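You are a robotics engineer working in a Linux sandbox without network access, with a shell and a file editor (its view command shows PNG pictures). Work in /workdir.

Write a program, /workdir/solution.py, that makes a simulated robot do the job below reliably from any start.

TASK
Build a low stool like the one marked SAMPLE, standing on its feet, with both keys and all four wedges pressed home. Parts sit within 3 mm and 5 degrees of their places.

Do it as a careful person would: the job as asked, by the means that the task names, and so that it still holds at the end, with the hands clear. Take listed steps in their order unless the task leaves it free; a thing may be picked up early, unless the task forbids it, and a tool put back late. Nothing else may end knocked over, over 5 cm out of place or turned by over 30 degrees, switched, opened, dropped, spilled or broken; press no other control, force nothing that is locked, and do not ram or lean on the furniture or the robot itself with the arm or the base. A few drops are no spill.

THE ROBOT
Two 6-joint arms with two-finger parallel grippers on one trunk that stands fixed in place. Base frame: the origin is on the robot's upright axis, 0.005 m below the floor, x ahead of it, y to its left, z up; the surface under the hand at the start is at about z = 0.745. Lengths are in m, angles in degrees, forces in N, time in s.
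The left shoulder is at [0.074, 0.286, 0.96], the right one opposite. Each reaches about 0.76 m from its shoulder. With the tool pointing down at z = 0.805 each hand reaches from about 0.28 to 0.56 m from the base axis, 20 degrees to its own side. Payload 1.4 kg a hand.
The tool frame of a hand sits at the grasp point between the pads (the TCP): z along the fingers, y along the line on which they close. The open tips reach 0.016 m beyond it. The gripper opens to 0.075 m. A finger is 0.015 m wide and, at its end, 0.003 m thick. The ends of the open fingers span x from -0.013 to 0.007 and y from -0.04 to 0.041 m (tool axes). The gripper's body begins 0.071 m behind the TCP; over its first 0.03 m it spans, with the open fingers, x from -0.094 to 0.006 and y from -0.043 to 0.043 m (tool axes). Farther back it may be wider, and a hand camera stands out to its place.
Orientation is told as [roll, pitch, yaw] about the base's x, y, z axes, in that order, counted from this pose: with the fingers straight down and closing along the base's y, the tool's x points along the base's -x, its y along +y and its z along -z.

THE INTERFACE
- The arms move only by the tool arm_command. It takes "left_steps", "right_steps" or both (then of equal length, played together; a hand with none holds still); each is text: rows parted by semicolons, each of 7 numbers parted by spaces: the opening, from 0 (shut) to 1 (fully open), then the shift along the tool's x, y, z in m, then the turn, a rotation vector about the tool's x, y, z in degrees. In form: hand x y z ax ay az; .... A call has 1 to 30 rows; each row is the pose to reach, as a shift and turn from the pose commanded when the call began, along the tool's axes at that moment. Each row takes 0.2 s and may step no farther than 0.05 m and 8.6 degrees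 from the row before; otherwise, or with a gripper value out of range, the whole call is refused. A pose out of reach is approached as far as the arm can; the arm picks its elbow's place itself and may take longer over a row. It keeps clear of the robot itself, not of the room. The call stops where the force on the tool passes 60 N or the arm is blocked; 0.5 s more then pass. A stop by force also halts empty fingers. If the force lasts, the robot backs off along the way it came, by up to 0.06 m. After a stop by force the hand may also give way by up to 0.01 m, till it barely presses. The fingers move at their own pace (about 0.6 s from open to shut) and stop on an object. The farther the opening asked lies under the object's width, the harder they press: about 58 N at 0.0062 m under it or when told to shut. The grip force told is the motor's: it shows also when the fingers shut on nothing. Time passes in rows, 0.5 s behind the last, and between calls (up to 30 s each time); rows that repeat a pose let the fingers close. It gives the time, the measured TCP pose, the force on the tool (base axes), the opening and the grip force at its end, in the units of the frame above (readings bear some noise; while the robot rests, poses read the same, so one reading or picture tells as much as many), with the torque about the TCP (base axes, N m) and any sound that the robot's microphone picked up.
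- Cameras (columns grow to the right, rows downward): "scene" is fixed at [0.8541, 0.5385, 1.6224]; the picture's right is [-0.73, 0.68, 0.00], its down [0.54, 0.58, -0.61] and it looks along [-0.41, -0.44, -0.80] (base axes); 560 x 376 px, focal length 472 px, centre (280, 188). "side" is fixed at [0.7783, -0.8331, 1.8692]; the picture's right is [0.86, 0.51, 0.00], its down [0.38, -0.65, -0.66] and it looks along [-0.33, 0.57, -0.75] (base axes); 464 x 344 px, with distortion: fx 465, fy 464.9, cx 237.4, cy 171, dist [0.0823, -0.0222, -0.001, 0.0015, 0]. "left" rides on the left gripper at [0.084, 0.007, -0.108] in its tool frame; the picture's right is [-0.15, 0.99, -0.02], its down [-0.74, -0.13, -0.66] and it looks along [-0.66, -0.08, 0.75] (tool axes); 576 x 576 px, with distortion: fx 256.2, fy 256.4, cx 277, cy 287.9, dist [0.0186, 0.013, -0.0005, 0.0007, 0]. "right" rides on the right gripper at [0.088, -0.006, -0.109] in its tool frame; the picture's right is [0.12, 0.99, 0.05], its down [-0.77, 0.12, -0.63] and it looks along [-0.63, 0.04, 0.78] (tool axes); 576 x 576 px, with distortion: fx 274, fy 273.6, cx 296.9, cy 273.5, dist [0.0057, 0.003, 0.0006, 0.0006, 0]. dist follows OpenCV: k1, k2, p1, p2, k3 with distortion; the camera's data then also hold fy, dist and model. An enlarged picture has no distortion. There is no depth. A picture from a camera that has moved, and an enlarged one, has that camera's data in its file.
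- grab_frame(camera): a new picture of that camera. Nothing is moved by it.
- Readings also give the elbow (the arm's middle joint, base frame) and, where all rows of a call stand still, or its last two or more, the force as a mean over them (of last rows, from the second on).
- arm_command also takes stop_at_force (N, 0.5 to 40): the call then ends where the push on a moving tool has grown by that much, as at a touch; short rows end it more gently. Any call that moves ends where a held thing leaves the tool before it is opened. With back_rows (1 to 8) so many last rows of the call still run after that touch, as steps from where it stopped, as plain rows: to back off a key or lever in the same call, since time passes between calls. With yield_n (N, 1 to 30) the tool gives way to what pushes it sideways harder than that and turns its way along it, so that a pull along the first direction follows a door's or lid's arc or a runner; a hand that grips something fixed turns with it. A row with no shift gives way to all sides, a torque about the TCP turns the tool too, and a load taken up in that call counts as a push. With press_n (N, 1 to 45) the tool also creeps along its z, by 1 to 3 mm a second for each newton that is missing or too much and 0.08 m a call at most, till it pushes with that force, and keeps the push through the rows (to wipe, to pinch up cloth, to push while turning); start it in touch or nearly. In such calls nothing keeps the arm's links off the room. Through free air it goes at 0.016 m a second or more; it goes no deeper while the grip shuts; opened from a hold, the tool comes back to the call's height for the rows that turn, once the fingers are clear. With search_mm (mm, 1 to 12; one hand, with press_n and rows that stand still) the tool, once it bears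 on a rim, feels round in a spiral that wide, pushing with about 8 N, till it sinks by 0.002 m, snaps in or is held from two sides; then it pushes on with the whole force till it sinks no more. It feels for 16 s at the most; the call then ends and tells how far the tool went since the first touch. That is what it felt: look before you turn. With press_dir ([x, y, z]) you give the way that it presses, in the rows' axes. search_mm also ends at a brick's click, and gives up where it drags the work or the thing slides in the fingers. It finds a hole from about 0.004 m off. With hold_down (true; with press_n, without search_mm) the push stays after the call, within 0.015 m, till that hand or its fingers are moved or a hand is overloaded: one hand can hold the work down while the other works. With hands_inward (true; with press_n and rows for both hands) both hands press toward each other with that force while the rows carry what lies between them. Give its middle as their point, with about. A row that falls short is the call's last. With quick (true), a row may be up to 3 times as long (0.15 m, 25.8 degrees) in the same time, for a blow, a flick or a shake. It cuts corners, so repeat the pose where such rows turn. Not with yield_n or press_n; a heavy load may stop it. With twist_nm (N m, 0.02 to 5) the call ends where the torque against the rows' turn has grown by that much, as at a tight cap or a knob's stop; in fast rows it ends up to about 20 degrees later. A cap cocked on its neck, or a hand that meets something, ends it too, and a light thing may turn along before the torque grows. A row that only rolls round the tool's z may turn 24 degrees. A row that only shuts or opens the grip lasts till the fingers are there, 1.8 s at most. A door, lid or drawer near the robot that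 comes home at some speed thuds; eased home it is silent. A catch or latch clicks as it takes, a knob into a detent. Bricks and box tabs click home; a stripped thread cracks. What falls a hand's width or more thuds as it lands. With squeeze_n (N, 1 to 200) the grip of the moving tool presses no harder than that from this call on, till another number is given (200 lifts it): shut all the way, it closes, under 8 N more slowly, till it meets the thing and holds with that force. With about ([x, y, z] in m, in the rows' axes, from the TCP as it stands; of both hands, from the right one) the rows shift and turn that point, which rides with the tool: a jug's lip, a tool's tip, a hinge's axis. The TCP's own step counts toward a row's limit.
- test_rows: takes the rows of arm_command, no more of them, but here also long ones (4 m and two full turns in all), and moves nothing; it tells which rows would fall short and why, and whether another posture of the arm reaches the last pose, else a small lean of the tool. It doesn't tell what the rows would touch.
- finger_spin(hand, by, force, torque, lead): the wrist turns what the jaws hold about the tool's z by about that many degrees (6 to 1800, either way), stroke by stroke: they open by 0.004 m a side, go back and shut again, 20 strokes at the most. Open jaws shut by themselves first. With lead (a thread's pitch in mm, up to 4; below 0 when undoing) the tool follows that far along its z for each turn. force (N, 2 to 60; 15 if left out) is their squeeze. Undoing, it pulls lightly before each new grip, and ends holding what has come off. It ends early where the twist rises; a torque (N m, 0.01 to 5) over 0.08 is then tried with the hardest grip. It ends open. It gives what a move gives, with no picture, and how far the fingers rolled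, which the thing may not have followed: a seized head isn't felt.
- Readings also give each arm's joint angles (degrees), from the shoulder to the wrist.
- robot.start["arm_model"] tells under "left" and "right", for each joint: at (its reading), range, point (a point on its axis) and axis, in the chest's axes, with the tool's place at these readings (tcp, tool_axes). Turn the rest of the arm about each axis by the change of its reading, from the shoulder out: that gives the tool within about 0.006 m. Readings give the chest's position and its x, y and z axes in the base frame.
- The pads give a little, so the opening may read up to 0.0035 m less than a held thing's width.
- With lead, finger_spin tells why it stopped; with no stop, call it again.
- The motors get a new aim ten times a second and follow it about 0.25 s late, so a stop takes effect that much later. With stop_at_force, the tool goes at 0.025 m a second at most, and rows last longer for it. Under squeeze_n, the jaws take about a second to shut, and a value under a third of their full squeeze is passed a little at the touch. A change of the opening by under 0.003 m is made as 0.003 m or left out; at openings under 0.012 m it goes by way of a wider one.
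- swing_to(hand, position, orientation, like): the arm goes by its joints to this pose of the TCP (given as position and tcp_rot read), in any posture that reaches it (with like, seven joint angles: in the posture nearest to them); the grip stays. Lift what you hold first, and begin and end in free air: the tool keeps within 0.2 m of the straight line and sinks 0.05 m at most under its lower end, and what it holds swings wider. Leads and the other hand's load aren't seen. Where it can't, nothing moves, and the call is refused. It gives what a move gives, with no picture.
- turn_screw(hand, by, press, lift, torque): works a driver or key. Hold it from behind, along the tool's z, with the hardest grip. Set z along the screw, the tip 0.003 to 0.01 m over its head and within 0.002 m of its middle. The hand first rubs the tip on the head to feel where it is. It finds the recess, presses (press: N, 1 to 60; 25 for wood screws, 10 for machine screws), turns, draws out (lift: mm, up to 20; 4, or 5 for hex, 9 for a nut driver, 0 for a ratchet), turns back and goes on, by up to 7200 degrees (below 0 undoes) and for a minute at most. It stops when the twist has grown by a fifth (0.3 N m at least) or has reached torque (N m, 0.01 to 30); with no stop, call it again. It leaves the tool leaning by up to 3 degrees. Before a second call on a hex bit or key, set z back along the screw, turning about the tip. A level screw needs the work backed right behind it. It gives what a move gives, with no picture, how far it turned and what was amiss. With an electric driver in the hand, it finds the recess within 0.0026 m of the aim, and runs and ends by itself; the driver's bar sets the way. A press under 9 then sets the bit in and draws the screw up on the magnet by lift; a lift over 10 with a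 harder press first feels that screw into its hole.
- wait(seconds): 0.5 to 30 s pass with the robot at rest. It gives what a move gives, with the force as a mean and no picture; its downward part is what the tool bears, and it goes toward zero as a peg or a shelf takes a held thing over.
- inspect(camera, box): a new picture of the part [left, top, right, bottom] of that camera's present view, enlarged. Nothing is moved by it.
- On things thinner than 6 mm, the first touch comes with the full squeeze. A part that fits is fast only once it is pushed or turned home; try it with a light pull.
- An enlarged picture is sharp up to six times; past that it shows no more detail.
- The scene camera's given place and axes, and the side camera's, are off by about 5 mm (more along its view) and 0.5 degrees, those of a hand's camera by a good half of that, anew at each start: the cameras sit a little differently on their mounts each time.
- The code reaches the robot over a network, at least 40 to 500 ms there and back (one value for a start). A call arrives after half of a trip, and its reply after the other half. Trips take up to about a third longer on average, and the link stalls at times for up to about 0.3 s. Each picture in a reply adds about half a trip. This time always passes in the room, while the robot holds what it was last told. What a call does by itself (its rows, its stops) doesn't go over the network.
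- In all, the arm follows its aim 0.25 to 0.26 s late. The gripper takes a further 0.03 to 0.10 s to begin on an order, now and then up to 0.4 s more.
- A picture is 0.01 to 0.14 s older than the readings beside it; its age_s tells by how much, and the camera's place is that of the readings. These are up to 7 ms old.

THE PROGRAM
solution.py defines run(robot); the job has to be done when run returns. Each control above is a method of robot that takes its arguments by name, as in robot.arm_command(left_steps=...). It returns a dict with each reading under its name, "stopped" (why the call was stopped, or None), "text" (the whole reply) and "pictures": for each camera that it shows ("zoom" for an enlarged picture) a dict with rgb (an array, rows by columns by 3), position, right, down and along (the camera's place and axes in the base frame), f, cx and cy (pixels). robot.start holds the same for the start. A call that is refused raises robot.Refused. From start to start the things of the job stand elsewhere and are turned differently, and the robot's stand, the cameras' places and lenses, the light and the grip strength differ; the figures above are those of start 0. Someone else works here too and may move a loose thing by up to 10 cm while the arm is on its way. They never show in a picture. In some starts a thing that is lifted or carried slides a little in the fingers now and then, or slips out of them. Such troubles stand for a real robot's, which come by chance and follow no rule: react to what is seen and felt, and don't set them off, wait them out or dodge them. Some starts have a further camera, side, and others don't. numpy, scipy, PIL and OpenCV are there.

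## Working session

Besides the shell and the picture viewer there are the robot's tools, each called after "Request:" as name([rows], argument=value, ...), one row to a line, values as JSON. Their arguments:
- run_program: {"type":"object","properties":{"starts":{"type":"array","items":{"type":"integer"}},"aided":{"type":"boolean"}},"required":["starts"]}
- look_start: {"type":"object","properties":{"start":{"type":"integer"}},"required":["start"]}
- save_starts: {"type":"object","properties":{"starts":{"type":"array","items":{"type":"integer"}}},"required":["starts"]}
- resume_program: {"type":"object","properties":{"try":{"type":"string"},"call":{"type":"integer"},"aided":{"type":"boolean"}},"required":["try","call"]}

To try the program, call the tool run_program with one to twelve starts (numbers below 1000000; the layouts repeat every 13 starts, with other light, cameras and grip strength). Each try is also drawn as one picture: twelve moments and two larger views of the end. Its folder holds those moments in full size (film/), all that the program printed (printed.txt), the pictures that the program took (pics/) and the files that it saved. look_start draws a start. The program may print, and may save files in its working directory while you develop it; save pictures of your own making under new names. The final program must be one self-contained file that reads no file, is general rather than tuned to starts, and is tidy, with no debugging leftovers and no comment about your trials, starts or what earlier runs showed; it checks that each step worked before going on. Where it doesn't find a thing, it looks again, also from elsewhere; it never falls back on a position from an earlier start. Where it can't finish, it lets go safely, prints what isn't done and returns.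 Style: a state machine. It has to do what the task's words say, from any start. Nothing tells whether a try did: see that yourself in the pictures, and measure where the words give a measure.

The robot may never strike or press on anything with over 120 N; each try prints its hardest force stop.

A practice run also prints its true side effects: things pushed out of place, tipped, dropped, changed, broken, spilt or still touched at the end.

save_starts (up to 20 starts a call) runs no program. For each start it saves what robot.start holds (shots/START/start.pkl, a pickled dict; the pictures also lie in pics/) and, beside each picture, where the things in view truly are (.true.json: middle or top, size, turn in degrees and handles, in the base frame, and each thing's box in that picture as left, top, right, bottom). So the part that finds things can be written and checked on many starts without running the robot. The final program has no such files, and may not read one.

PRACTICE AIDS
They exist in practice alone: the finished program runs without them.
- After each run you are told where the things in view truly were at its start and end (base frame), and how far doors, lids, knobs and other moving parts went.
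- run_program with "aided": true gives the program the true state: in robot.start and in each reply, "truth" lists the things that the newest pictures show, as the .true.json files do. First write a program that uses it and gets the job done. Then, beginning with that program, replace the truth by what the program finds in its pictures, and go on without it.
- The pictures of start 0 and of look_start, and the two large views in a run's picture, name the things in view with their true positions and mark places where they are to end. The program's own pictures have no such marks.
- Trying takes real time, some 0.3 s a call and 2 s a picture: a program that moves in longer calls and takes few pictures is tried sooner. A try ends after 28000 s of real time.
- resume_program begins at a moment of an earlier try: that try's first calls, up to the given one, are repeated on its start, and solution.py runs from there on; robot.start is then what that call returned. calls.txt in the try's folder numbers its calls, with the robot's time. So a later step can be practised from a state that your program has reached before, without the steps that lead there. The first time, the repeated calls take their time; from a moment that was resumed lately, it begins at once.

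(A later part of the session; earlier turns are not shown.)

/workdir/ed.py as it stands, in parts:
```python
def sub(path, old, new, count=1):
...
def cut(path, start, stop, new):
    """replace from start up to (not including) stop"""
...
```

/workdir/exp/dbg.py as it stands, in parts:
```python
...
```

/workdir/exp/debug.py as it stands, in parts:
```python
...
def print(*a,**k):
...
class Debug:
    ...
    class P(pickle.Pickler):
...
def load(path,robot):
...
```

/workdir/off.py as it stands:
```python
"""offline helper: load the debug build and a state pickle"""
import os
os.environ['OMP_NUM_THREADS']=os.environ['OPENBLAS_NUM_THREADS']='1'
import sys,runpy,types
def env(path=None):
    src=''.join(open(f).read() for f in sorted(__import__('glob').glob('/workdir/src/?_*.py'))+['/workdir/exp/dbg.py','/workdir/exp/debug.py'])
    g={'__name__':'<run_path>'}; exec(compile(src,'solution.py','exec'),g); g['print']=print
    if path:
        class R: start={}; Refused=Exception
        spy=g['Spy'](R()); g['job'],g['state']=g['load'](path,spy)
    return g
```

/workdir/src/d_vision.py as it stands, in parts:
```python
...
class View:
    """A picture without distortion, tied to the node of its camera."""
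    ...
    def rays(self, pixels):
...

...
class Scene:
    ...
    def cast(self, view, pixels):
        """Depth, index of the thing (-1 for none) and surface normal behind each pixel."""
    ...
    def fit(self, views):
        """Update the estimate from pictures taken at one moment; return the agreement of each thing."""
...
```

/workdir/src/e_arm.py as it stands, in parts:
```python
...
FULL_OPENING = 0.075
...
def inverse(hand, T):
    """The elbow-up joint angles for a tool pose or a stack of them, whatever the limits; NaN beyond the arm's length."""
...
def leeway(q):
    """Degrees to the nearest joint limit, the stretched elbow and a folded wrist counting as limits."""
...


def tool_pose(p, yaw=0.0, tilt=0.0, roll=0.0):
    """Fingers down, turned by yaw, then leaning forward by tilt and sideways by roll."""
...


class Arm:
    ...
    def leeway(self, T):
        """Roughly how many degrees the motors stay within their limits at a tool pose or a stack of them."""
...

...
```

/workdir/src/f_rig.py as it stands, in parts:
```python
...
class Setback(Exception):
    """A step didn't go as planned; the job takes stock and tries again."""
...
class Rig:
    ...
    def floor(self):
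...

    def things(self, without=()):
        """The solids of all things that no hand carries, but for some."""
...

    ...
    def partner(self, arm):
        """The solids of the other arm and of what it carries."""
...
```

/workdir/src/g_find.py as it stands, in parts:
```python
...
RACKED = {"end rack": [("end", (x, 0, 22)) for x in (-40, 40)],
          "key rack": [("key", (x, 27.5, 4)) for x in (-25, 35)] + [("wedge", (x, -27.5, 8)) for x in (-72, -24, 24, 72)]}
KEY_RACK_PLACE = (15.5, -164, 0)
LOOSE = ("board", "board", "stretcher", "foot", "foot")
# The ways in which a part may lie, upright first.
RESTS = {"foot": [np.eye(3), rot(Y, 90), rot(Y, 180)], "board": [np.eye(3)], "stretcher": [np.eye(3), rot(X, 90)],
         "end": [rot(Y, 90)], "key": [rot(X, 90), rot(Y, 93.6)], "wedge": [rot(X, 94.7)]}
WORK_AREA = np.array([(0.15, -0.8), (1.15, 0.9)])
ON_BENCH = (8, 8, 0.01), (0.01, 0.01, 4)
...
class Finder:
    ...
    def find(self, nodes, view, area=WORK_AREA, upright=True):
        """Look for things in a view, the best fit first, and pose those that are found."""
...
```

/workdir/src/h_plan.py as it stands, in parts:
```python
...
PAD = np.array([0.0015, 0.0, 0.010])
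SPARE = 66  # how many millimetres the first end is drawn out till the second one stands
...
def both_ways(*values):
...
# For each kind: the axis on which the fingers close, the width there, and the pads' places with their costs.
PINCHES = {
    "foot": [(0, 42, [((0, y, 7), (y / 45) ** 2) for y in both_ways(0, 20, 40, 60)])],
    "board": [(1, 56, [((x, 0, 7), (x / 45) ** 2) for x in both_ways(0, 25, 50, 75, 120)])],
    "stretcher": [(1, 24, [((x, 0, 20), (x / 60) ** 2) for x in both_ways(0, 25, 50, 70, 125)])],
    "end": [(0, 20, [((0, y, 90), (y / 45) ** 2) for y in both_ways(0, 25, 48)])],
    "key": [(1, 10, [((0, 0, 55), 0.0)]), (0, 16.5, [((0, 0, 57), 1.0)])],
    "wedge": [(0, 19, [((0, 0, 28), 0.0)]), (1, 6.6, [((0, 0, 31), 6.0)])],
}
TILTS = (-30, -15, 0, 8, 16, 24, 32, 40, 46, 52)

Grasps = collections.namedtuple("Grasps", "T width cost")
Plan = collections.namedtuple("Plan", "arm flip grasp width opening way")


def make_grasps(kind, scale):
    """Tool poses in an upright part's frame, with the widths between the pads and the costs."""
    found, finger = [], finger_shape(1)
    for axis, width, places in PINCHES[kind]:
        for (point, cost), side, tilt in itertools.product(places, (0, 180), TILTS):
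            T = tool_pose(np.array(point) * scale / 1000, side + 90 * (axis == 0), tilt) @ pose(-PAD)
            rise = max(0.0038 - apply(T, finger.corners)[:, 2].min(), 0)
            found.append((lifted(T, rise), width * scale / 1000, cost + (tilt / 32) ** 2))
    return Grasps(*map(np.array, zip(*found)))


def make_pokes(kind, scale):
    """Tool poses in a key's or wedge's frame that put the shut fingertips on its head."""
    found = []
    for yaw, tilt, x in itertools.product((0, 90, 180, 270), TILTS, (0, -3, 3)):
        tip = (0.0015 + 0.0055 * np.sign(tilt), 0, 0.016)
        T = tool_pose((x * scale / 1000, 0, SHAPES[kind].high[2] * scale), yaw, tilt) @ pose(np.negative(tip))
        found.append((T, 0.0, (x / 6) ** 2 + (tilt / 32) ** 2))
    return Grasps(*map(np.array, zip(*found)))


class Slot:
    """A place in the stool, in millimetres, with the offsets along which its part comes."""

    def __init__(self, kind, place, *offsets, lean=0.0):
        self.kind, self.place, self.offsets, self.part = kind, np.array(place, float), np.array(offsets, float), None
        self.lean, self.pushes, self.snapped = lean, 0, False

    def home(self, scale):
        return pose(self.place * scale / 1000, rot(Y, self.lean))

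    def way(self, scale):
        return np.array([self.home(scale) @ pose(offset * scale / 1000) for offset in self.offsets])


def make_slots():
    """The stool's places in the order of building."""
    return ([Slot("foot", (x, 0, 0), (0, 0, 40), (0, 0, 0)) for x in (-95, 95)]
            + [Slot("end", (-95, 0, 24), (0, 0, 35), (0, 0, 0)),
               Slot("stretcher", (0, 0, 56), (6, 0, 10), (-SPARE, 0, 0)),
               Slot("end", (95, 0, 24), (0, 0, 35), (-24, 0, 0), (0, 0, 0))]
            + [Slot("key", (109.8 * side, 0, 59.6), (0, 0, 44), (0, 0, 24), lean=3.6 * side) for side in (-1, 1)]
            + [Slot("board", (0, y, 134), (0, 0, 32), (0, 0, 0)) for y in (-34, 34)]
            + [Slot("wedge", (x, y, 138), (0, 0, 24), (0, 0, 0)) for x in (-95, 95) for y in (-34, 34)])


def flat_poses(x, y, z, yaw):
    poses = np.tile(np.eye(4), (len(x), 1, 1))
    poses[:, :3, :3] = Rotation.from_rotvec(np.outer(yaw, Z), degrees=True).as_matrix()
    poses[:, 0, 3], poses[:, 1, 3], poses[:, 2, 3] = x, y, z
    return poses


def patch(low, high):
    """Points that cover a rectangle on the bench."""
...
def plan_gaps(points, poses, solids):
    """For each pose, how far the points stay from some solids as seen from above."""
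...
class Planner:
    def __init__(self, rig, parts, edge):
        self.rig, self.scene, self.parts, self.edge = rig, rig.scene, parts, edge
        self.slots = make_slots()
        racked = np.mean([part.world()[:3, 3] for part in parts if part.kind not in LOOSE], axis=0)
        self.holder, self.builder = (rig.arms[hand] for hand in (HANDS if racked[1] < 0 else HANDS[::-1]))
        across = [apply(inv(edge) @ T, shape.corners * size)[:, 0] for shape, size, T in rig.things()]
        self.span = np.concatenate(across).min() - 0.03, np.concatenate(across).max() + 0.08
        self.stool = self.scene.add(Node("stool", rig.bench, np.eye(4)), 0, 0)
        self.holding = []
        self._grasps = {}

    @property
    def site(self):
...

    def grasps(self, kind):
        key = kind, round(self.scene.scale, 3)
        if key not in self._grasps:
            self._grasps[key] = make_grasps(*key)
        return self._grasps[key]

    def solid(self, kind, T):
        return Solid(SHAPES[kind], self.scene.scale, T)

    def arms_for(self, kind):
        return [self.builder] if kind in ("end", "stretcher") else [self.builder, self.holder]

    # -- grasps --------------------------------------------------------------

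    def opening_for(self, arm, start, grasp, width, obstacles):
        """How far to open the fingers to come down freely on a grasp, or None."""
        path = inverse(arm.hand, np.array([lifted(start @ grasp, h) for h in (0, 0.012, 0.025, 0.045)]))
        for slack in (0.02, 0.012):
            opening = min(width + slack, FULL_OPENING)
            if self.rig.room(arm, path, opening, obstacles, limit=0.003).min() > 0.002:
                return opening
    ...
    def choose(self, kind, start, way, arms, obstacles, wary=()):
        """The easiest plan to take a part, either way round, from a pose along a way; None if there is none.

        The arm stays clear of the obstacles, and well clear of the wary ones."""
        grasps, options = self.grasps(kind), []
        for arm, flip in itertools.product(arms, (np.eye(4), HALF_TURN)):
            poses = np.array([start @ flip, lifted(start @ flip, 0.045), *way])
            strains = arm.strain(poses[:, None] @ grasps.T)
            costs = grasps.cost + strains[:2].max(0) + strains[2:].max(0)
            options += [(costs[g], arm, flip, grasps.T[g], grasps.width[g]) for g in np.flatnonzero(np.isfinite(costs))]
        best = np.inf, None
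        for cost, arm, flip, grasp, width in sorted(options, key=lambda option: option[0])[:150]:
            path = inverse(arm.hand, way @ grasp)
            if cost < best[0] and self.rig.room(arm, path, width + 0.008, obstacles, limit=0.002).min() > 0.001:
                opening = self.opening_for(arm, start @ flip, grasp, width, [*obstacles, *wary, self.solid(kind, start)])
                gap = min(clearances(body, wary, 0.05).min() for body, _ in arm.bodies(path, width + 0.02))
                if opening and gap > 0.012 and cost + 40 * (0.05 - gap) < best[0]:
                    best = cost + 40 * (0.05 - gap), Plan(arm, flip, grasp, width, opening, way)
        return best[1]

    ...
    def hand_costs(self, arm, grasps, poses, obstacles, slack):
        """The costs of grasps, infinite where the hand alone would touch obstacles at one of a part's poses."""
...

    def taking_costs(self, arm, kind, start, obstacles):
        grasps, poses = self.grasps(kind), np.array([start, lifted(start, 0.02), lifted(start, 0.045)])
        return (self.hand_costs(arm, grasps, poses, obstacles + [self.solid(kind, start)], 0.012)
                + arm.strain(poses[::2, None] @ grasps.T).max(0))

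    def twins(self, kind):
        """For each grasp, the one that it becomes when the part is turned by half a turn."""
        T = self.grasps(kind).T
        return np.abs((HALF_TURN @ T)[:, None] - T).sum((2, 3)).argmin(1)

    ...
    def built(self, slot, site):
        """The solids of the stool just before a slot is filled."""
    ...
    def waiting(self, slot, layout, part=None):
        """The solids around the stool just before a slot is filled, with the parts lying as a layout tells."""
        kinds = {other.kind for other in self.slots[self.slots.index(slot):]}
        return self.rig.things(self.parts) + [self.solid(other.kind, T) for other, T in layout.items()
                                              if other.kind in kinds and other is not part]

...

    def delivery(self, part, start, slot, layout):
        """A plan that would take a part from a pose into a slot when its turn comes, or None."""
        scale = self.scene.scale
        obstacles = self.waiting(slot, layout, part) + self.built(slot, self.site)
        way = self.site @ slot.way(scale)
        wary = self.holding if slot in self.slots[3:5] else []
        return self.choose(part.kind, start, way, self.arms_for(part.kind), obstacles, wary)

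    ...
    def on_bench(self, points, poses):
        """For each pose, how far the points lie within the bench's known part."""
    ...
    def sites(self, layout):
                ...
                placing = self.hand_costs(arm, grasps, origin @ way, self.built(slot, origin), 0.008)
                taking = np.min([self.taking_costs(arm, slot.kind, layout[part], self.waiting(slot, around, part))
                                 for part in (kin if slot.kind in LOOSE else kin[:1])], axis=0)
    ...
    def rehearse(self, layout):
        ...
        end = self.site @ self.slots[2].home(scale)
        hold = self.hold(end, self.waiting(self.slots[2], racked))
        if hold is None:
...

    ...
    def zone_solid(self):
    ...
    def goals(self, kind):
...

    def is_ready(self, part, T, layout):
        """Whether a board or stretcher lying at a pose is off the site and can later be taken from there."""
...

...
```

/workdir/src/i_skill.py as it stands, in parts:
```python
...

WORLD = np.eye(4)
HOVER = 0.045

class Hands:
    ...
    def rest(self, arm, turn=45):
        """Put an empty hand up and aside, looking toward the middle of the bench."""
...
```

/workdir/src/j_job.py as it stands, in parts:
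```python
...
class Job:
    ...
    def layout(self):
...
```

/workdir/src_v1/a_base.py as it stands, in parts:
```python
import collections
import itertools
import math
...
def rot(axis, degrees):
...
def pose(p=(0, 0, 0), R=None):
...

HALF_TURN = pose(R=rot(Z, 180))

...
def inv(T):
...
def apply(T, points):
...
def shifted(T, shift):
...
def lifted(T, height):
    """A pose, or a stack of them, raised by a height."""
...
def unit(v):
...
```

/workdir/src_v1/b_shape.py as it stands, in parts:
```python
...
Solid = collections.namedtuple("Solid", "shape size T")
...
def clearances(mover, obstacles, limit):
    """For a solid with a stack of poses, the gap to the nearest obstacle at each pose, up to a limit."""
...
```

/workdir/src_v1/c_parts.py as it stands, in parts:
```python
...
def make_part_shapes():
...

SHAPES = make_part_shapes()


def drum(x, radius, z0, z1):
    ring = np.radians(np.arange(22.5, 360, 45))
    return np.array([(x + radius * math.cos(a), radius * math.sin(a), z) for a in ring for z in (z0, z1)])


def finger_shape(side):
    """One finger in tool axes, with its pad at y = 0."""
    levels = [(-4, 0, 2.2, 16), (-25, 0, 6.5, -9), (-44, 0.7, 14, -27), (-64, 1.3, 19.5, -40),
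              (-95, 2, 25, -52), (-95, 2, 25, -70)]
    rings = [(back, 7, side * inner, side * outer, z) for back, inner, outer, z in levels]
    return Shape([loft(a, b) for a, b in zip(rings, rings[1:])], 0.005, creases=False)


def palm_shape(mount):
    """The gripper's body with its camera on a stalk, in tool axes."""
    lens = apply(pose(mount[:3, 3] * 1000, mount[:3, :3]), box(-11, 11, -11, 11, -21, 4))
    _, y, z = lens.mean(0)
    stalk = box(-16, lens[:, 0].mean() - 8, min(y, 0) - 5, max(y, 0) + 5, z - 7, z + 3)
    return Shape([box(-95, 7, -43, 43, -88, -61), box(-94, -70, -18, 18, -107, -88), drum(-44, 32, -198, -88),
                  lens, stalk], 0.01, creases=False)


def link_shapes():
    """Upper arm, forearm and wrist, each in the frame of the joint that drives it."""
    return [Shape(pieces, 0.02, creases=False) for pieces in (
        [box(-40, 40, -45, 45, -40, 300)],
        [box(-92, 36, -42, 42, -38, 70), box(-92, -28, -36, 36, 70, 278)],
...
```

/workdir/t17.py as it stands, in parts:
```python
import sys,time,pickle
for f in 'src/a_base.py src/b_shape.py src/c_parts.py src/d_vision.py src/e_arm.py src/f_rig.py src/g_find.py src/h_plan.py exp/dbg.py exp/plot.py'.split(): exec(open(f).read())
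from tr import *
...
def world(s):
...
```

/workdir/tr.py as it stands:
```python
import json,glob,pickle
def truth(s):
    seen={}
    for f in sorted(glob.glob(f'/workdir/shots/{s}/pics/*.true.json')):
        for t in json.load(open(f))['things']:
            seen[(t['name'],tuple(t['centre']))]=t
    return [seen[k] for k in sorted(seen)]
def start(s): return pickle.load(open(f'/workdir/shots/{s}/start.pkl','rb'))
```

View /workdir/m.png

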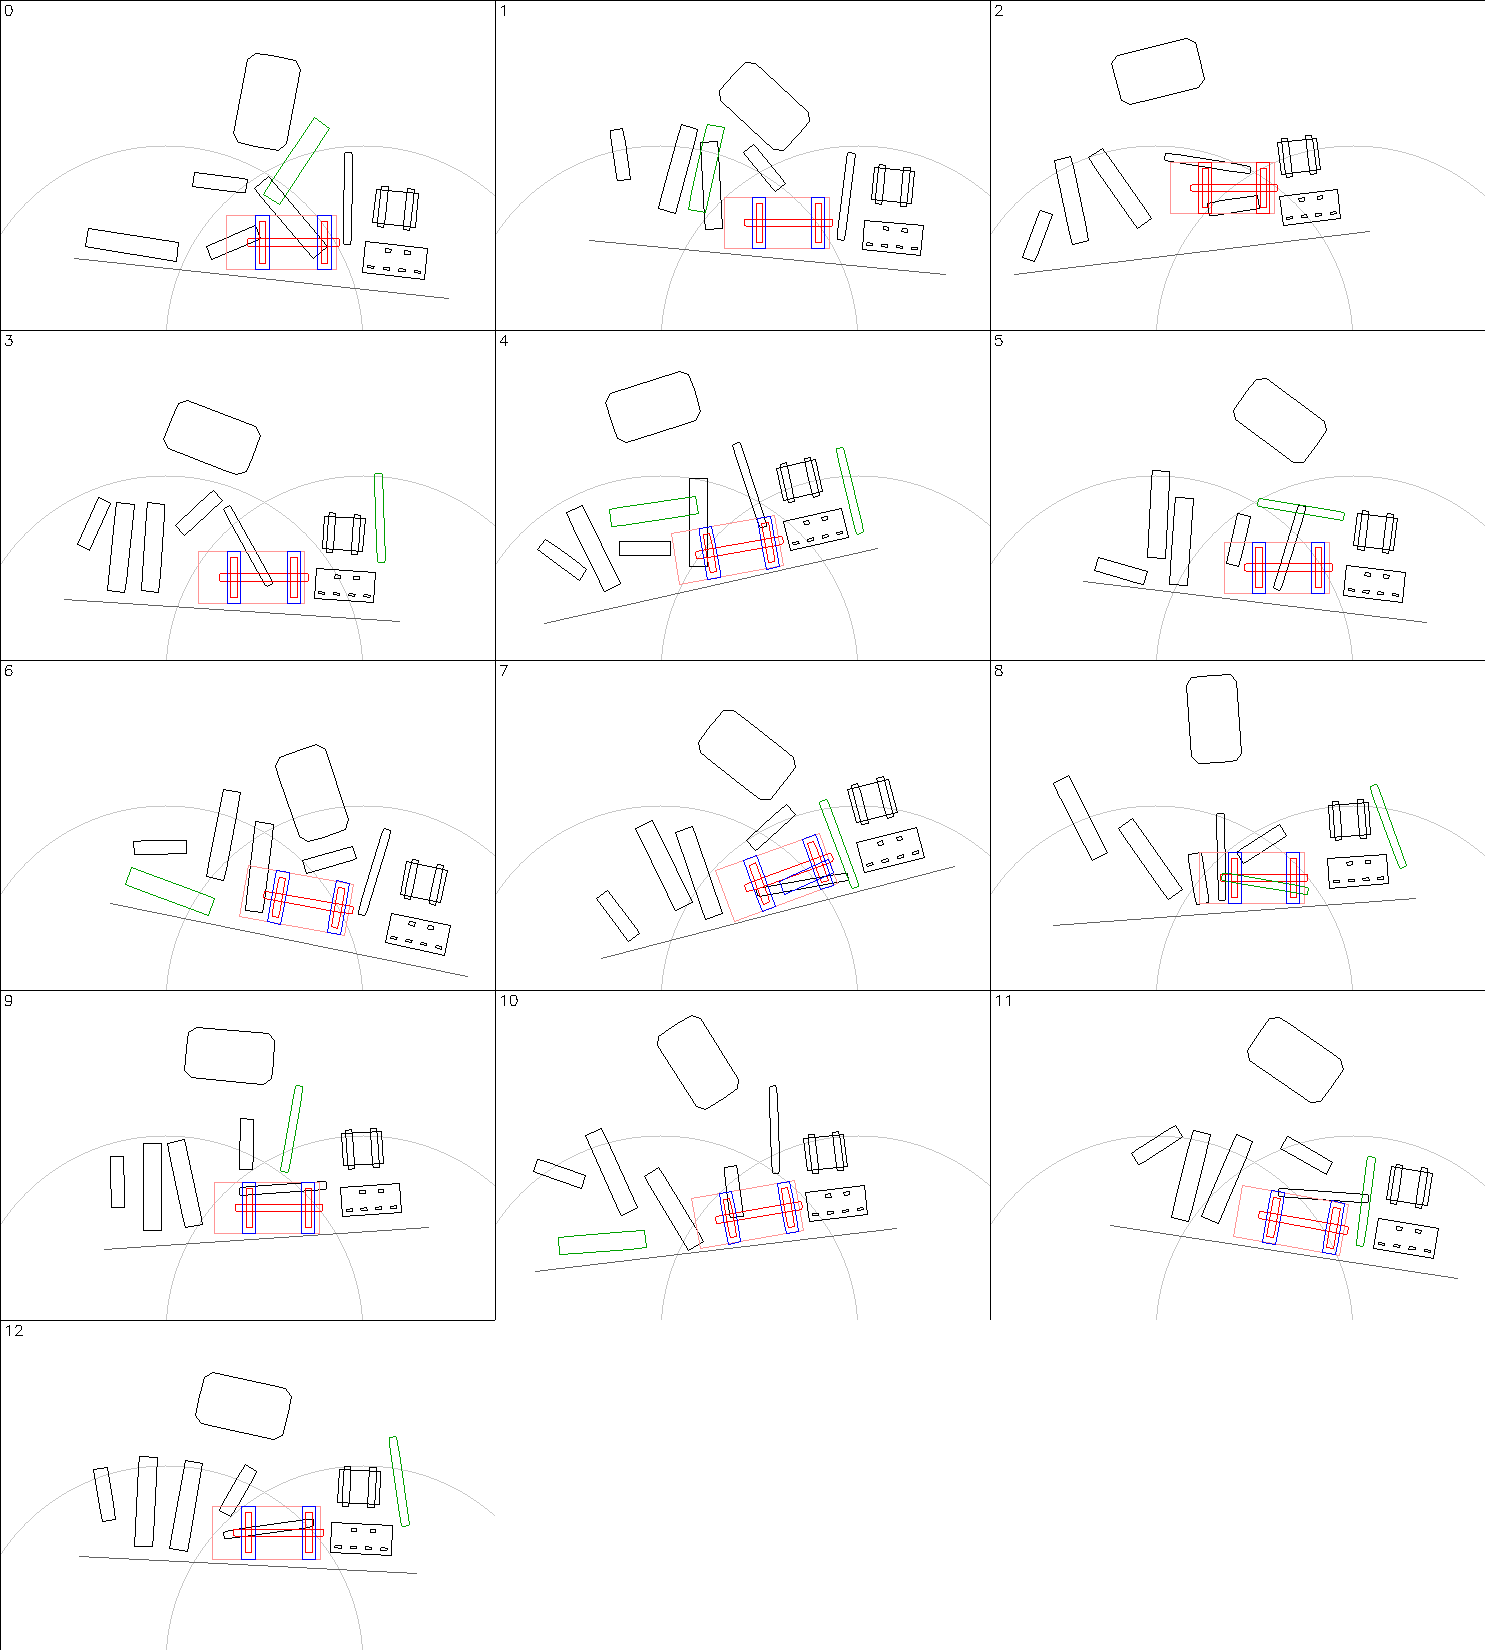

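```bash
cd /workdir && rm -rf src_v2 && cp -r src src_v2 && cat > p1.py <<'EOF'
from ed import *
# ---------------- parts: rests and symmetries
sub('c_parts.py','''SHAPES = make_part_shapes()
''','''SHAPES = make_part_shapes()
# The ways in which a part may rest, upright first.
RESTS = {"foot": [np.eye(3), rot(Y, 90), rot(Y, 180)], "board": [np.eye(3)], "stretcher": [np.eye(3), rot(X, 90)],
         "end": [np.eye(3), rot(Y, 90)], "key": [np.eye(3), rot(X, 90), rot(Y, 86.4)], "wedge": [np.eye(3), rot(X, 85.3)]}


def rest_of(kind, T):
    """Which of its rests a part at a pose is nearest to."""
    return int(np.argmax([R[2] @ T[2, :3] for R in RESTS[kind]]))


def lying_pose(shape, scale, rest):
    """The pose of a shape that rests in some way on the plane z = 0, its middle over the origin."""
    corners = shape.corners @ rest.T * scale
    low, high = corners.min(0), corners.max(0)
    return pose(-np.r_[(low + high)[:2] / 2, low[2]], rest)


def half_turn(kind, scale, axis):
    """Half a turn of a part about its middle."""
    middle = SHAPES[kind].middle * scale
    return pose(middle, rot(axis, 180)) @ pose(-middle)


def plainest(kind, scale, T):
    """Of the poses in which a part looks the same, the one nearest to a listed rest."""
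    twins = [T] + [T @ half_turn(kind, scale, axis) for axis in ((X, Y, Z) if kind in ("board", "stretcher") else (Z,))]
    return max(twins, key=lambda twin: max(R[2] @ twin[2, :3] for R in RESTS[kind]))
''')
# ---------------- planner
cut('h_plan.py','PINCHES = {','def make_pokes','''PINCHES = {
    "foot": [(0, 42, [((0, y, 7), (y / 45) ** 2) for y in both_ways(0, 20, 40, 60)])],
    "board": [(1, 56, [((x, 0, 7), (x / 45) ** 2) for x in both_ways(0, 25, 50, 75, 120)])],
    "stretcher": [(1, 24, [((x, 0, 20), (x / 60) ** 2) for x in both_ways(0, 25, 50, 70, 125)]),
                  (2, 44, [((x, -3, 22), (x / 60) ** 2) for x in both_ways(0, 25, 50, 70)])],
    "end": [(0, 20, [((0, y, 90), (y / 45) ** 2) for y in both_ways(0, 25, 48)]),
            (1, 30, [((3, y, 119), 0.0) for y in both_ways(34)])],
    "key": [(1, 10, [((0, 0, 55), 0.0)]), (0, 16.5, [((0, 0, 57), 1.0)])],
    "wedge": [(0, 19, [((0, 0, 28), 0.0)]), (1, 6.6, [((0, 0, 31), 6.0)])],
}
TILTS = (-30, -15, 0, 8, 16, 24, 32, 40, 46, 52)
FLIPS = (np.eye(4), HALF_TURN)

Grasps = collections.namedtuple("Grasps", "T width cost")
Plan = collections.namedtuple("Plan", "arm flip grasp width opening way")


@functools.lru_cache(maxsize=64)
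def make_grasps(kind, scale, rest):
    """Tool poses in the frame of a part that rests in some way, with the widths between the pads and the costs."""
    found, finger = [], finger_shape(1)
    lie = lying_pose(SHAPES[kind], scale, RESTS[kind][rest])
    clear = 0.0023 if rest and kind in ("key", "wedge") else 0.0038
    for axis, width, places in PINCHES[kind]:
        if abs(lie[2, axis]) < 0.5:
            for (point, cost), side, tilt in itertools.product(places, (0, 180), TILTS + (-38,) * (rest > 0)):
                yaw = side + 90 * (abs(lie[0, axis]) > 0.5)
                T = tool_pose(apply(lie, np.array(point) * scale / 1000), yaw, tilt) @ pose(-PAD)
                rise = max(clear - apply(T, finger.corners)[:, 2].min(), 0)
                found.append((inv(lie) @ lifted(T, rise), width * scale / 1000, cost + (tilt / 32) ** 2))
    return Grasps(*(np.array([row[i] for row in found]).reshape(shape) for i, shape in enumerate(((-1, 4, 4), -1, -1))))


''')
cut('h_plan.py','class Slot:','def flat_poses','''class Slot:
    """A place in the stool, in millimetres, with the offsets along which its part comes and the slot that hosts it."""

    def __init__(self, kind, place, *offsets, lean=0.0, host=None):
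        self.kind, self.place, self.offsets, self.part = kind, np.array(place, float), np.array(offsets, float), None
        self.lean, self.host, self.pushes, self.snapped = lean, host, 0, False

    def home(self, scale):
        return pose(self.place * scale / 1000, rot(Y, self.lean))

    def way(self, scale):
        return np.array([self.home(scale) @ pose(offset * scale / 1000) for offset in self.offsets])


def make_slots():
    """The stool's places in the order of building."""
    feet = [Slot("foot", (x, 0, 0), (0, 0, 40), (0, 0, 0)) for x in (-95, 95)]
    first = Slot("end", (-95, 0, 24), (0, 0, 35), (0, 0, 0), host=feet[0])
    stretcher = Slot("stretcher", (0, 0, 56), (6, 0, 10), (-SPARE, 0, 0))
    second = Slot("end", (95, 0, 24), (0, 0, 35), (-24, 0, 0), (0, 0, 0), host=feet[1])
    keys = [Slot("key", (109.8 * side, 0, 59.6), (0, 0, 44), (0, 0, 24), lean=3.6 * side, host=stretcher) for side in (-1, 1)]
    boards = [Slot("board", (0, y, 134), (0, 0, 32), (0, 0, 0)) for y in (-34, 34)]
    wedges = [Slot("wedge", (end.place[0], y, 138), (0, 0, 24), (0, 0, 6), host=end) for end in (first, second) for y in (-34, 34)]
    return [*feet, first, stretcher, second, *keys, *boards, *wedges]


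''')
cut('h_plan.py','    def grasps(self, kind):','    # -- grasps ---','''    def grasps(self, kind, T=WORLD):
        return make_grasps(kind, round(self.scene.scale, 3), rest_of(kind, T))

    def solid(self, kind, T):
        return Solid(SHAPES[kind], self.scene.scale, T)

    def arms_for(self, kind):
        arms = [self.builder] if kind in ("end", "stretcher") else [self.builder, self.holder]
        return [arm for arm in arms if arm.load is None]

''')
sub('h_plan.py','''        self._grasps = {}
''','')
cut('h_plan.py','        grasps, options = self.grasps(kind), []','        best = np.inf, None','''        grasps, options = self.grasps(kind, start), []
        for arm, flip in itertools.product(arms, FLIPS):
            poses = np.array([start, lifted(start, 0.045), *way @ flip])
            strains = arm.strain(poses[:, None] @ grasps.T)
            costs = grasps.cost + strains[:2].max(0) + strains[2:].max(0)
            options += [(costs[g], arm, flip, flip @ grasps.T[g], grasps.width[g]) for g in np.flatnonzero(np.isfinite(costs))]
''')
cut('h_plan.py','    def taking_costs(','    def twins(','''    def taking_costs(self, arm, kind, grasps, start, obstacles):
        poses = np.array([start, lifted(start, 0.02), lifted(start, 0.045)])
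        return (self.hand_costs(arm, grasps, poses, obstacles + [self.solid(kind, start)], 0.012)
                + arm.strain(poses[::2, None] @ grasps.T).max(0))

''')
sub('h_plan.py','self.taking_costs(arm, slot.kind, layout[part],','self.taking_costs(arm, slot.kind, grasps, layout[part],')
cut('h_plan.py','        kinds = {other.kind for other in self.slots[self.slots.index(slot):]}','    def delivery(','''        count = self.slots.index(slot)
        kinds, gone = {other.kind for other in self.slots[count:]}, [other.part for other in self.slots[:count]] + [part]
        return self.rig.things(self.parts) + [self.solid(other.kind, T) for other, T in layout.items()
                                              if other.kind in kinds and other not in gone]

    def hold(self, slot, end, shift, obstacles):
        """A plan to take an end where it stands and bring it to its slot, shifted along the stool by some millimetres."""
        scale = self.scene.scale
        goal = self.site @ slot.home(scale) @ pose(shift * scale / 1000 * X)
        return self.choose("end", end, np.array([end, goal]), [self.holder if slot is self.slots[2] else self.builder], obstacles)

''')
sub('h_plan.py','hold = self.hold(end, self.waiting(self.slots[2], racked))','hold = self.hold(self.slots[2], end, -SPARE, self.waiting(self.slots[2], racked))')
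cut('h_plan.py','    def is_ready(',None,'''    def footprint(self, kind, T):
        """Points in a part's frame that cover what it covers of the bench at a pose."""
        R = RESTS[kind][rest_of(kind, T)]
        corners = SHAPES[kind].corners @ R.T * self.scene.scale
        return patch(corners.min(0), corners.max(0)) @ R

    def is_ready(self, part, T, layout, slots):
        """Whether a part lying at a pose is off the site and can later be taken from there to any of some slots."""
        return (plan_gaps(self.footprint(part.kind, T), T[None], [self.zone_solid()])[0] > 0.012
                and all(self.delivery(part, T, slot, layout) for slot in slots))

    def unready(self, layout):
        return [part for part, T in layout.items() if part.kind in ("board", "stretcher") and self.goals(part.kind)
                and not self.is_ready(part, T, layout, self.goals(part.kind))]

    def next_move(self, layout, placed):
        """The next (part, slot or None, plan) that clears the site or sets a foot on it; None if there is none."""
        unready = sorted(self.unready(layout), key=lambda part: part.kind != "stretcher")
        for part in unready:
            plan = self.aside(part, layout, self.goals(part.kind))
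            if plan:
                return part, None, plan
        feet = [part for part in layout if part.kind == "foot" and part not in placed]
        for part in unready + feet:
            plan = self.tug(part, layout)
            if plan:
                return part, None, plan
        slots = [slot for slot in self.slots[:2] if slot not in placed.values()]
        for slot, part in itertools.product(slots, feet):
            way, others = self.site @ slot.way(self.scene.scale), self.waiting(self.slots[0], layout, part)
            if clearances(self.solid("foot", way[-1:]), others, 0.01)[0] > 0.008:
                plan = self.choose("foot", layout[part], way, self.arms_for("foot"), others)
                if plan:
                    return part, slot, plan
        for part in feet:
            plan = self.aside(part, layout, slots)
            if plan:
                return part, None, plan
        return None

    def free_spots(self, kind, T, others):
        """Poses on the bench for a part lying as it does at a pose, with their crowding and their gap to the site."""
        lie = lying_pose(SHAPES[kind], self.scene.scale, RESTS[kind][rest_of(kind, T)])
        x, y, yaw = np.random.default_rng(2).uniform((0.2, -0.75, 0), (0.7, 0.75, 360), (12000, 3)).T
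        spots, outline = flat_poses(x, y, self.rig.floor(), yaw) @ lie, self.footprint(kind, T)
        room = np.minimum(plan_gaps(outline, spots, others), self.on_bench(outline, spots) + 0.005)
        spots, room = spots[room > 0.018][:2500], room[room > 0.018][:2500]
        return spots, 0.05 / np.minimum(room, 0.08), plan_gaps(outline, spots, [self.zone_solid()])

    def parking(self, arm):
        """A free place on which a hand can set its load down."""
        part = arm.load
        spots, crowding, off_site = self.free_spots(part.kind, part.world(), self.rig.things() + self.rig.partner(arm))
        tools = spots @ inv(part.T)
        costs = crowding + (off_site < 0.02) + np.maximum(arm.strain(tools), arm.strain(lifted(tools, 0.04)))
        for index in np.argsort(costs)[:100]:
            if np.isfinite(costs[index]) and self.is_passable(arm, spots[[index]]):
                return spots[index]
        raise Setback("there is no place to put the %s down" % part.kind)

    def is_passable(self, arm, way):
        """Whether a hand can take its load along a way as it holds it now."""
        tools = way @ inv(arm.load.T)
        return arm.leeway(tools).min() > 0 and self.rig.room(arm, inverse(arm.hand, tools), arm.gripped, self.rig.things()).min() > -0.002

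    def aside(self, part, layout, slots):
        """A plan that puts a part where it can later be taken to its slot, or a step nearer to that."""
        scale, kind, start = self.scene.scale, part.kind, layout[part]
        grasps, arms = self.grasps(kind, start), self.arms_for("foot")
        if not len(grasps.T) or (kind not in LOOSE and not rest_of(kind, start)):
            return None
        others = self.waiting(self.slots[0], layout, part)
        spots, crowding, off_site = self.free_spots(kind, start, others)
        lying = {arm: grasps.cost + np.maximum(*(arm.strain(lifted(spots, h)[:, None] @ grasps.T) for h in (0, 0.045))) for arm in arms}
        bring = np.min([(lying[arm] + self.taking_costs(arm, kind, grasps, start, others)).min(1) for arm in arms], axis=0)
        onward = []
        for slot in slots:
            around, options = self.built(slot, self.site) + self.holding * (slot in self.slots[3:5]), []
            for arm, flip in itertools.product(self.arms_for(kind), FLIPS):
                way = self.site @ slot.way(scale) @ flip
                placing = self.hand_costs(arm, grasps, way, around, 0.008) + arm.strain(way[:, None] @ grasps.T).max(0)
                options.append((lying[arm] + placing).min(1))
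            onward.append(np.min(options, axis=0))
        if kind == "foot":
            direct = np.min(onward, axis=0) + crowding
        else:
            direct = np.where(off_site > 0.022, np.max(onward, axis=0) + crowding + 0.05 / np.maximum(off_site, 0.01), np.inf)
        by_relay = crowding + np.min([(costs + (costs + direct[:, None]).min(0)).min(1) for costs in lying.values()], axis=0)
        for final, costs in ((True, bring + direct), (False, bring + by_relay)):
            for index in np.argsort(costs)[:25]:
                spot = spots[index]
                if np.isfinite(costs[index]) and (kind == "foot" or not final or self.is_ready(part, spot, layout, slots)):
                    plan = self.choose(kind, start, np.array([lifted(spot, 0.04), spot]), arms, others)
                    if plan:
                        return plan
        return None

    def tug(self, part, layout):
        """For a part that no hand can take squarely: a plan to take it askew, so that the closing fingers turn it."""
        kind, start, arms = part.kind, layout[part], self.arms_for("foot")
        grasps, others = self.grasps(kind, start), self.waiting(self.slots[0], layout, part)
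        if any(np.isfinite(self.taking_costs(arm, kind, grasps, start, others)).any() for arm in arms):
            return None
        options = []
        for arm, skew, (grasp, width, cost) in itertools.product(arms, both_ways(10, 20, 30), zip(*grasps)):
            pivot = apply(start @ grasp, PAD)
            swung = np.array([pose(pivot, rot(Z, share * skew)) @ pose(-pivot) @ start for share in (0.3, 0.65, 1)])
            strain = arm.strain(np.array([swung[-1], lifted(swung[-1], 0.045)]) @ grasp).max()
            if np.isfinite(strain):
                options.append((cost + strain + (skew / 20) ** 2, arm, swung, grasp, width))
        for _, arm, swung, grasp, width in sorted(options, key=lambda option: option[0]):
            path = inverse(arm.hand, np.array([lifted(swung[-1] @ grasp, h) for h in (0, 0.012, 0.025, 0.045)]))
            if (self.rig.room(arm, path, FULL_OPENING, others + [self.solid(kind, start)], limit=0.003).min() > 0.002
                    and clearances(self.solid(kind, swung), others, 0.01).min() > 0.006):
                inward = unit((arm.shoulder - start[:3, 3]) * (1, 1, 0))
                spots = np.array([shifted(swung[-1], pull * inward) for pull in (0.06, 0.03, 0.0)])
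                free = (clearances(self.solid(kind, spots), others, 0.02) > 0.018) & (self.on_bench(self.footprint(kind, start), spots) > 0)
                spot = spots[free.argmax() if free.any() else -1]
                return Plan(arm, inv(start) @ swung[-1], grasp, width, FULL_OPENING, np.array([lifted(spot, 0.04), spot]))
        return None
''')
sub('a_base.py','import itertools','import functools\nimport itertools')
sub('a_base.py','HALF_TURN = pose(R=rot(Z, 180))','WORLD = np.eye(4)\nHALF_TURN = pose(R=rot(Z, 180))')
sub('i_skill.py','WORLD = np.eye(4)\n','')
cut('g_find.py','# The ways in which a part may lie','WORK_AREA =','')
EOF
python3 p1.py && export OMP_NUM_THREADS=1 OPENBLAS_NUM_THREADS=1 && timeout 500 python3 t17.py a.pkl 2 4 | cut -c1-200
```

```text
START 2
sites 50 [26.93 27.44 27.8  28.09 28.16]
 site [0.44 0.06] -80 6s
  move stretcher left aside [0.55 0.16] -79 tilt 46 at [ 0.    0.   18.58]
  move stretcher left aside [0.69 0.06] 13 tilt 46 at [-46.45   0.    18.58]
  move foot left slot [0.42 0.15] -80 tilt 8 at [ 0.    0.   10.51]
  move foot left slot [ 0.46 -0.03] -80 tilt 16 at [ 0.    0.   11.08]
 -> True 9s
    eR:x40/17@23 sR:y46/24@65 eR:x32/34@23 kR:y46/5@0 kR:y-15/16@0 bL:y16/25@0 bL:y16/14@0 wR:y46/17@0 wR:x46/8@0 wR:x16/20@0 wR:x24/14@0
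START 4
sites 61 [31.36 32.21 32.72 33.2  34.06]
 site [0.44 0.06] -80 5s
  move stretcher right aside [ 0.61 -0.28] -166 tilt 46 at [23.65  0.   18.92]
  move board left aside [0.55 0.32] 98 tilt 8 at [ 0.    0.   10.51]
  move foot left slot [0.42 0.15] -80 tilt 8 at [ 0.    0.   10.51]
  move foot left slot [ 0.46 -0.03] -80 tilt 16 at [ 0.    0.   11.08]
 -> True 8s
    eR:x40/16@23 sR:y32/17@47 eR:x40/39@23 kR:y46/3@0 kR:y0/12@0 bL:y8/18@0 bL:y16/13@0 wR:y40/10@0 wR:x52/14@0 wR:x16/19@0 wR:x24/13@0
```

```bash
cd /workdir && cat t16.py | head -40; ls runs/034_start8 | head -20; ls runs/034_start8/pics | head -20; cat > t30.py <<'EOF'
import off,json,numpy as np,cv2
from PIL import Image
g=off.env()
import glob
ims=[]
for f in sorted(glob.glob('runs/034_start8/pics/*right.png'))[12:13]+sorted(glob.glob('runs/034_start8/pics/*scene.png'))[1:2]:
    d=json.load(open(f[:-3]+'json')); d['rgb']=np.array(Image.open(f).convert('RGB'))
    v=g['View'](d,None); w=v.wood; lv=np.percentile(w,35)
    ims+=[v.rgb,cv2.applyColorMap(np.clip((w-lv+0.5)*120,0,255).astype(np.uint8),cv2.COLORMAP_JET)[...,::-1]]
g['show'](ims,'m.png',2)
EOF
python3 t30.py
```

```text
import sys,time
for f in 'src/a_base.py src/b_shape.py src/c_parts.py src/d_vision.py src/e_arm.py src/f_rig.py src/g_find.py exp/dbg.py'.split(): exec(open(f).read())
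from tr import *
np.set_printoptions(precision=1,suppress=True,linewidth=190)
KIND={'stool foot':'foot','stool end':'end','stool stretcher':'stretcher','seat board':'board','tusk key':'key','tenon wedge':'wedge'}
DEBUG=len(sys.argv)==2
class R: pass
ims=[]
for s in map(int,sys.argv[1:]):
    r=R(); r.start=start(s); T=truth(s); rig=Rig(r); F=Finder(rig); t0=time.time()
    V={n:View(d,rig.cameras[n]) for n,d in r.start['pictures'].items()}
    for nodes in ([F.sample],[F.end_rack],[F.key_rack],F.parts[:5]): F.find(nodes,V['scene'])
    miss=[n.kind for n in [F.sample,F.end_rack,F.key_rack]+F.parts[:5] if n.shape is None]
    rp=rig.fit([V[n] for n in ('scene','side','left','right') if n in V])
    e=[]; edge=F.near_edge([V[n] for n in ('scene','side') if n in V]); e.append('EDGE %.0f'%(1000*(inv(F.key_rack.world())@edge)[1,3]+27.5*rig.scene.scale))
    for n in F.parts:
        if n.shape is None: continue
        c=apply(n.world(),n.shape.middle*rig.scene.scale); t=min([t for t in T if KIND[t['name']]==n.kind],key=lambda t:np.linalg.norm(t['centre']-c))
        if n.kind in('stretcher','key'): e.append('%s %.0f/%.0f'%(n.kind[0],np.linalg.norm(c-t['centre'])*1000,abs(wrap(yaw_of(n.world())-t['yaw'],180))))
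    print(s,'%.0fs'%(time.time()-t0),'missing',miss,'scale %.3f/%.3f'%(rig.scene.scale,[t for t in T if t['name']=='seat board'][0]['size'][0]/0.28),'dz %.1f'%(1000*(rig.floor()-T[0]['foot_top_z'][0])),' '.join(e),'| low',rep({n:v for n,v in rp.items() if v[0]<0.6}))
    import pickle; pickle.dump({'sample':inv(F.key_rack.world())@F.sample.world()},open('shots/%d/sample.pkl'%s,'wb'))
    ims+=[overlay(rig.scene,V[n],1) for n in (('scene','left','right') if DEBUG else ('scene',))]
show(ims,cols=3)
calls.txt
film
film.png
look000.jpg
look001.jpg
look002.jpg
look003.jpg
look004.jpg
look005.jpg
look006.jpg
look007.jpg
look008.jpg
look009.jpg
look010.jpg
look011.jpg
look012.jpg
look013.jpg
look014.jpg
look015.jpg
look016.jpg
000_left.json
000_left.png
000_right.json
000_right.png
000_scene.json
000_scene.png
000_side.json
000_side.png
003_scene.json
003_scene.png
004_side.json
004_side.png
005_left.json
005_left.png
006_right.json
006_right.png
010_left.json
010_left.png
013_left.json
013_left.png
```

View /workdir/m.png

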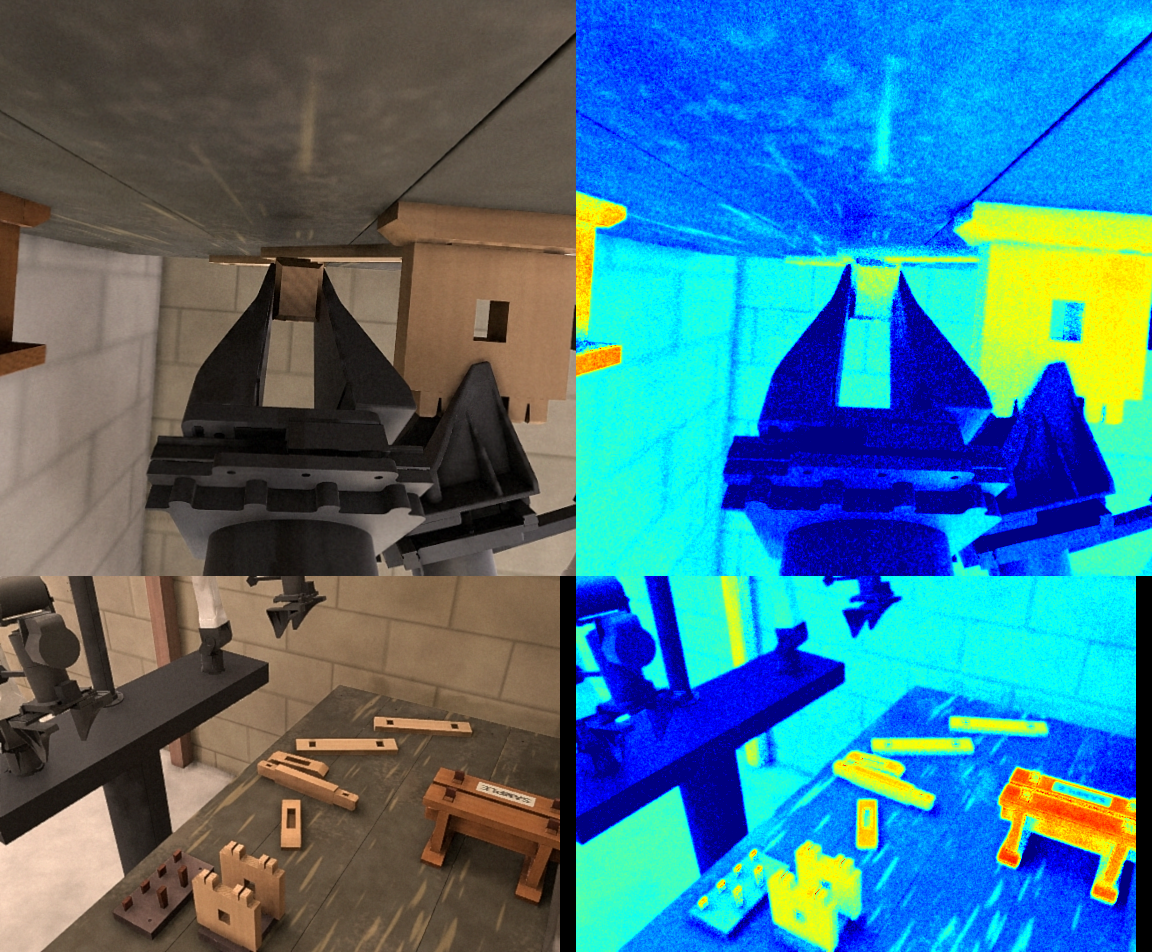

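```bash
cd /workdir && cat > t30.py <<'EOF'
import off,json,numpy as np,cv2,sys
from tr import *
g=off.env(); globals().update({k:v for k,v in g.items() if k not in('__name__',)})
exec(open('src_v2/g_find.py').read(),g)
class R: pass
for s in (0,1,3,4,7,9,14,20,22,27):
    r=R(); r.start=start(s); rig=Rig(r); F=g['Finder'](rig)
    V={n:View(d,rig.cameras[n]) for n,d in r.start['pictures'].items()}
    for nodes in ([F.sample],[F.end_rack],[F.key_rack],F.parts[:5]): F.find(nodes,V['scene'])
    rig.fit([V[n] for n in ('scene','side','left','right') if n in V])
    for n in ('scene','right'):
        v=V[n]; px=np.mgrid[5:v.size[0]-5:2,5:v.size[1]-5:2].reshape(2,-1).T.astype(float)
        own=np.array([rig.scene.cast(v,px+d)[1] for d in ((1,0),(-1,0),(0,1),(0,-1))]); ok=(own==own[0]).all(0)
        kinds=np.array([x.kind for x in rig.scene.nodes]+['bench'])[own[0]]
        cam=v.camera.world(); ray=v.rays(px)@cam[:3,:3].T; P=cam[:3,3]+ray*((0.74-cam[2,3])/ray[:,2:])
        kinds[(kinds=='bench')&~((P[:,0]>0.38)&(P[:,0]<0.8)&(np.abs(P[:,1])<0.5))]='x'
        rgb=cv2.GaussianBlur(v.rgb.astype(np.float32),(0,0),1)[px[:,1].astype(int),px[:,0].astype(int)]
        f=np.log((rgb[:,0]+6)/(rgb[:,1]+6)); f2=np.log((rgb[:,1]+6)/(rgb[:,2]+6))
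        print(s,n,' | '.join('%s %s r%s b%d'%(k[0][:5],np.median(rgb[m],0).astype(int),(100*np.percentile(f[m],[10,50,90])).astype(int),100*np.median(f2[m])) for k in (['bench'],['key rack'],['key','wedge'],['end']) for m in [ok&np.isin(kinds,k)] if m.sum()>5))
EOF
python3 t30.py
```

```text
0 scene bench [62 62 53] r[0 0 3] b14 | key r [83 78 66] r[4 5 8] b15 | key [36 26 18] r[22 28 40] b29 | end [99 78 67] r[18 21 23] b15
0 right bench [59 55 48] r[4 6 8] b12 | key r [90 80 69] r[ 9 10 11] b13 | key [64 43 33] r[30 36 40] b24 | end [112  86  74] r[20 24 26] b14
1 scene bench [70 64 58] r[ 6  7 10] b9 | key r [104  86  75] r[16 17 20] b12 | key [56 35 27] r[32 41 53] b19 | end [129  96  78] r[22 27 32] b18
1 right bench [68 67 61] r[1 2 4] b8 | key r [107  92  80] r[12 13 15] b12 | key [75 47 40] r[32 39 44] b16 | end [128  94  77] r[21 28 30] b17
3 scene bench [81 72 73] r[ 8 11 15] b0 | key r [121 104  86] r[13 14 18] b17 | key [46 24 20] r[34 48 65] b9 | end [138 101  84] r[22 28 34] b17
3 right bench [65 61 68] r[2 5 7] b-8 | key r [96 88 79] r[ 7  8 10] b8 | key [58 39 41] r[29 34 40] b-3 | end [105  82  77] r[16 21 24] b6
4 scene bench [67 66 54] r[ 0  1 15] b16
4 right bench [75 70 62] r[ 4  5 12] b11
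7 scene bench [72 61 57] r[12 15 18] b6 | key r [119  93  80] r[20 21 23] b15 | key [78 48 37] r[35 41 51] b23 | end [147 110  84] r[23 27 31] b26
7 right bench [59 59 57] r[-2  0  3] b2 | key r [94 86 76] r[6 7 8] b11 | key [51 35 27] r[25 32 36] b26
9 scene bench [56 49 47] r[10 12 15] b3 | key r [86 73 66] r[13 14 17] b10 | key [52 34 28] r[31 35 37] b15 | end [122  93  70] r[23 25 27] b25
9 right bench [80 70 67] r[10 13 15] b3 | key r [111  94  85] r[13 15 17] b8 | key [75 47 42] r[35 46 57] b8 | end [169 130 104] r[23 24 26] b21
14 scene bench [51 50 44] r[1 2 5] b10 | key r [77 71 56] r[5 6 8] b21 | key [52 38 29] r[16 25 33] b22 | end [104  80  63] r[20 24 26] b22
14 right bench [50 48 42] r[1 4 6] b10 | key r [77 70 53] r[6 7 9] b24 | key [64 43 31] r[29 35 41] b27 | end [110  82  63] r[22 26 29] b24
20 scene bench [74 61 60] r[16 17 20] b1 | key r [105  77  66] r[26 28 30] b13 | key [90 55 48] r[42 48 60] b14 | end [126  91  77] r[27 31 36] b16
20 right bench [82 75 69] r[ 6  8 11] b6 | key r [107  87  69] r[17 18 20] b20 | key [70 45 34] r[34 42 54] b22
22 scene bench [78 69 70] r[10 11 14] b-1 | key r [139 113 107] r[17 19 21] b5 | key [72 47 42] r[35 39 49] b9 | end [180 131 115] r[25 28 33] b12
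22 right bench [74 69 71] r[ 5  7 10] b-3 | key r [128 107 103] r[14 16 19] b3 | key [75 46 42] r[35 45 50] b9 | end [171 132 119] r[23 24 26] b9
27 scene bench [85 71 68] r[14 16 19] b5 | key r [105  81  76] r[22 23 25] b6 | key [78 48 42] r[37 48 62] b12 | end [171 119 102] r[30 33 40] b15
27 right bench [88 77 73] r[10 12 14] b5 | key r [117  94  87] r[18 20 22] b7 | key [91 55 50] r[36 45 56] b10 | end [173 120 101] r[27 34 36] b16
```

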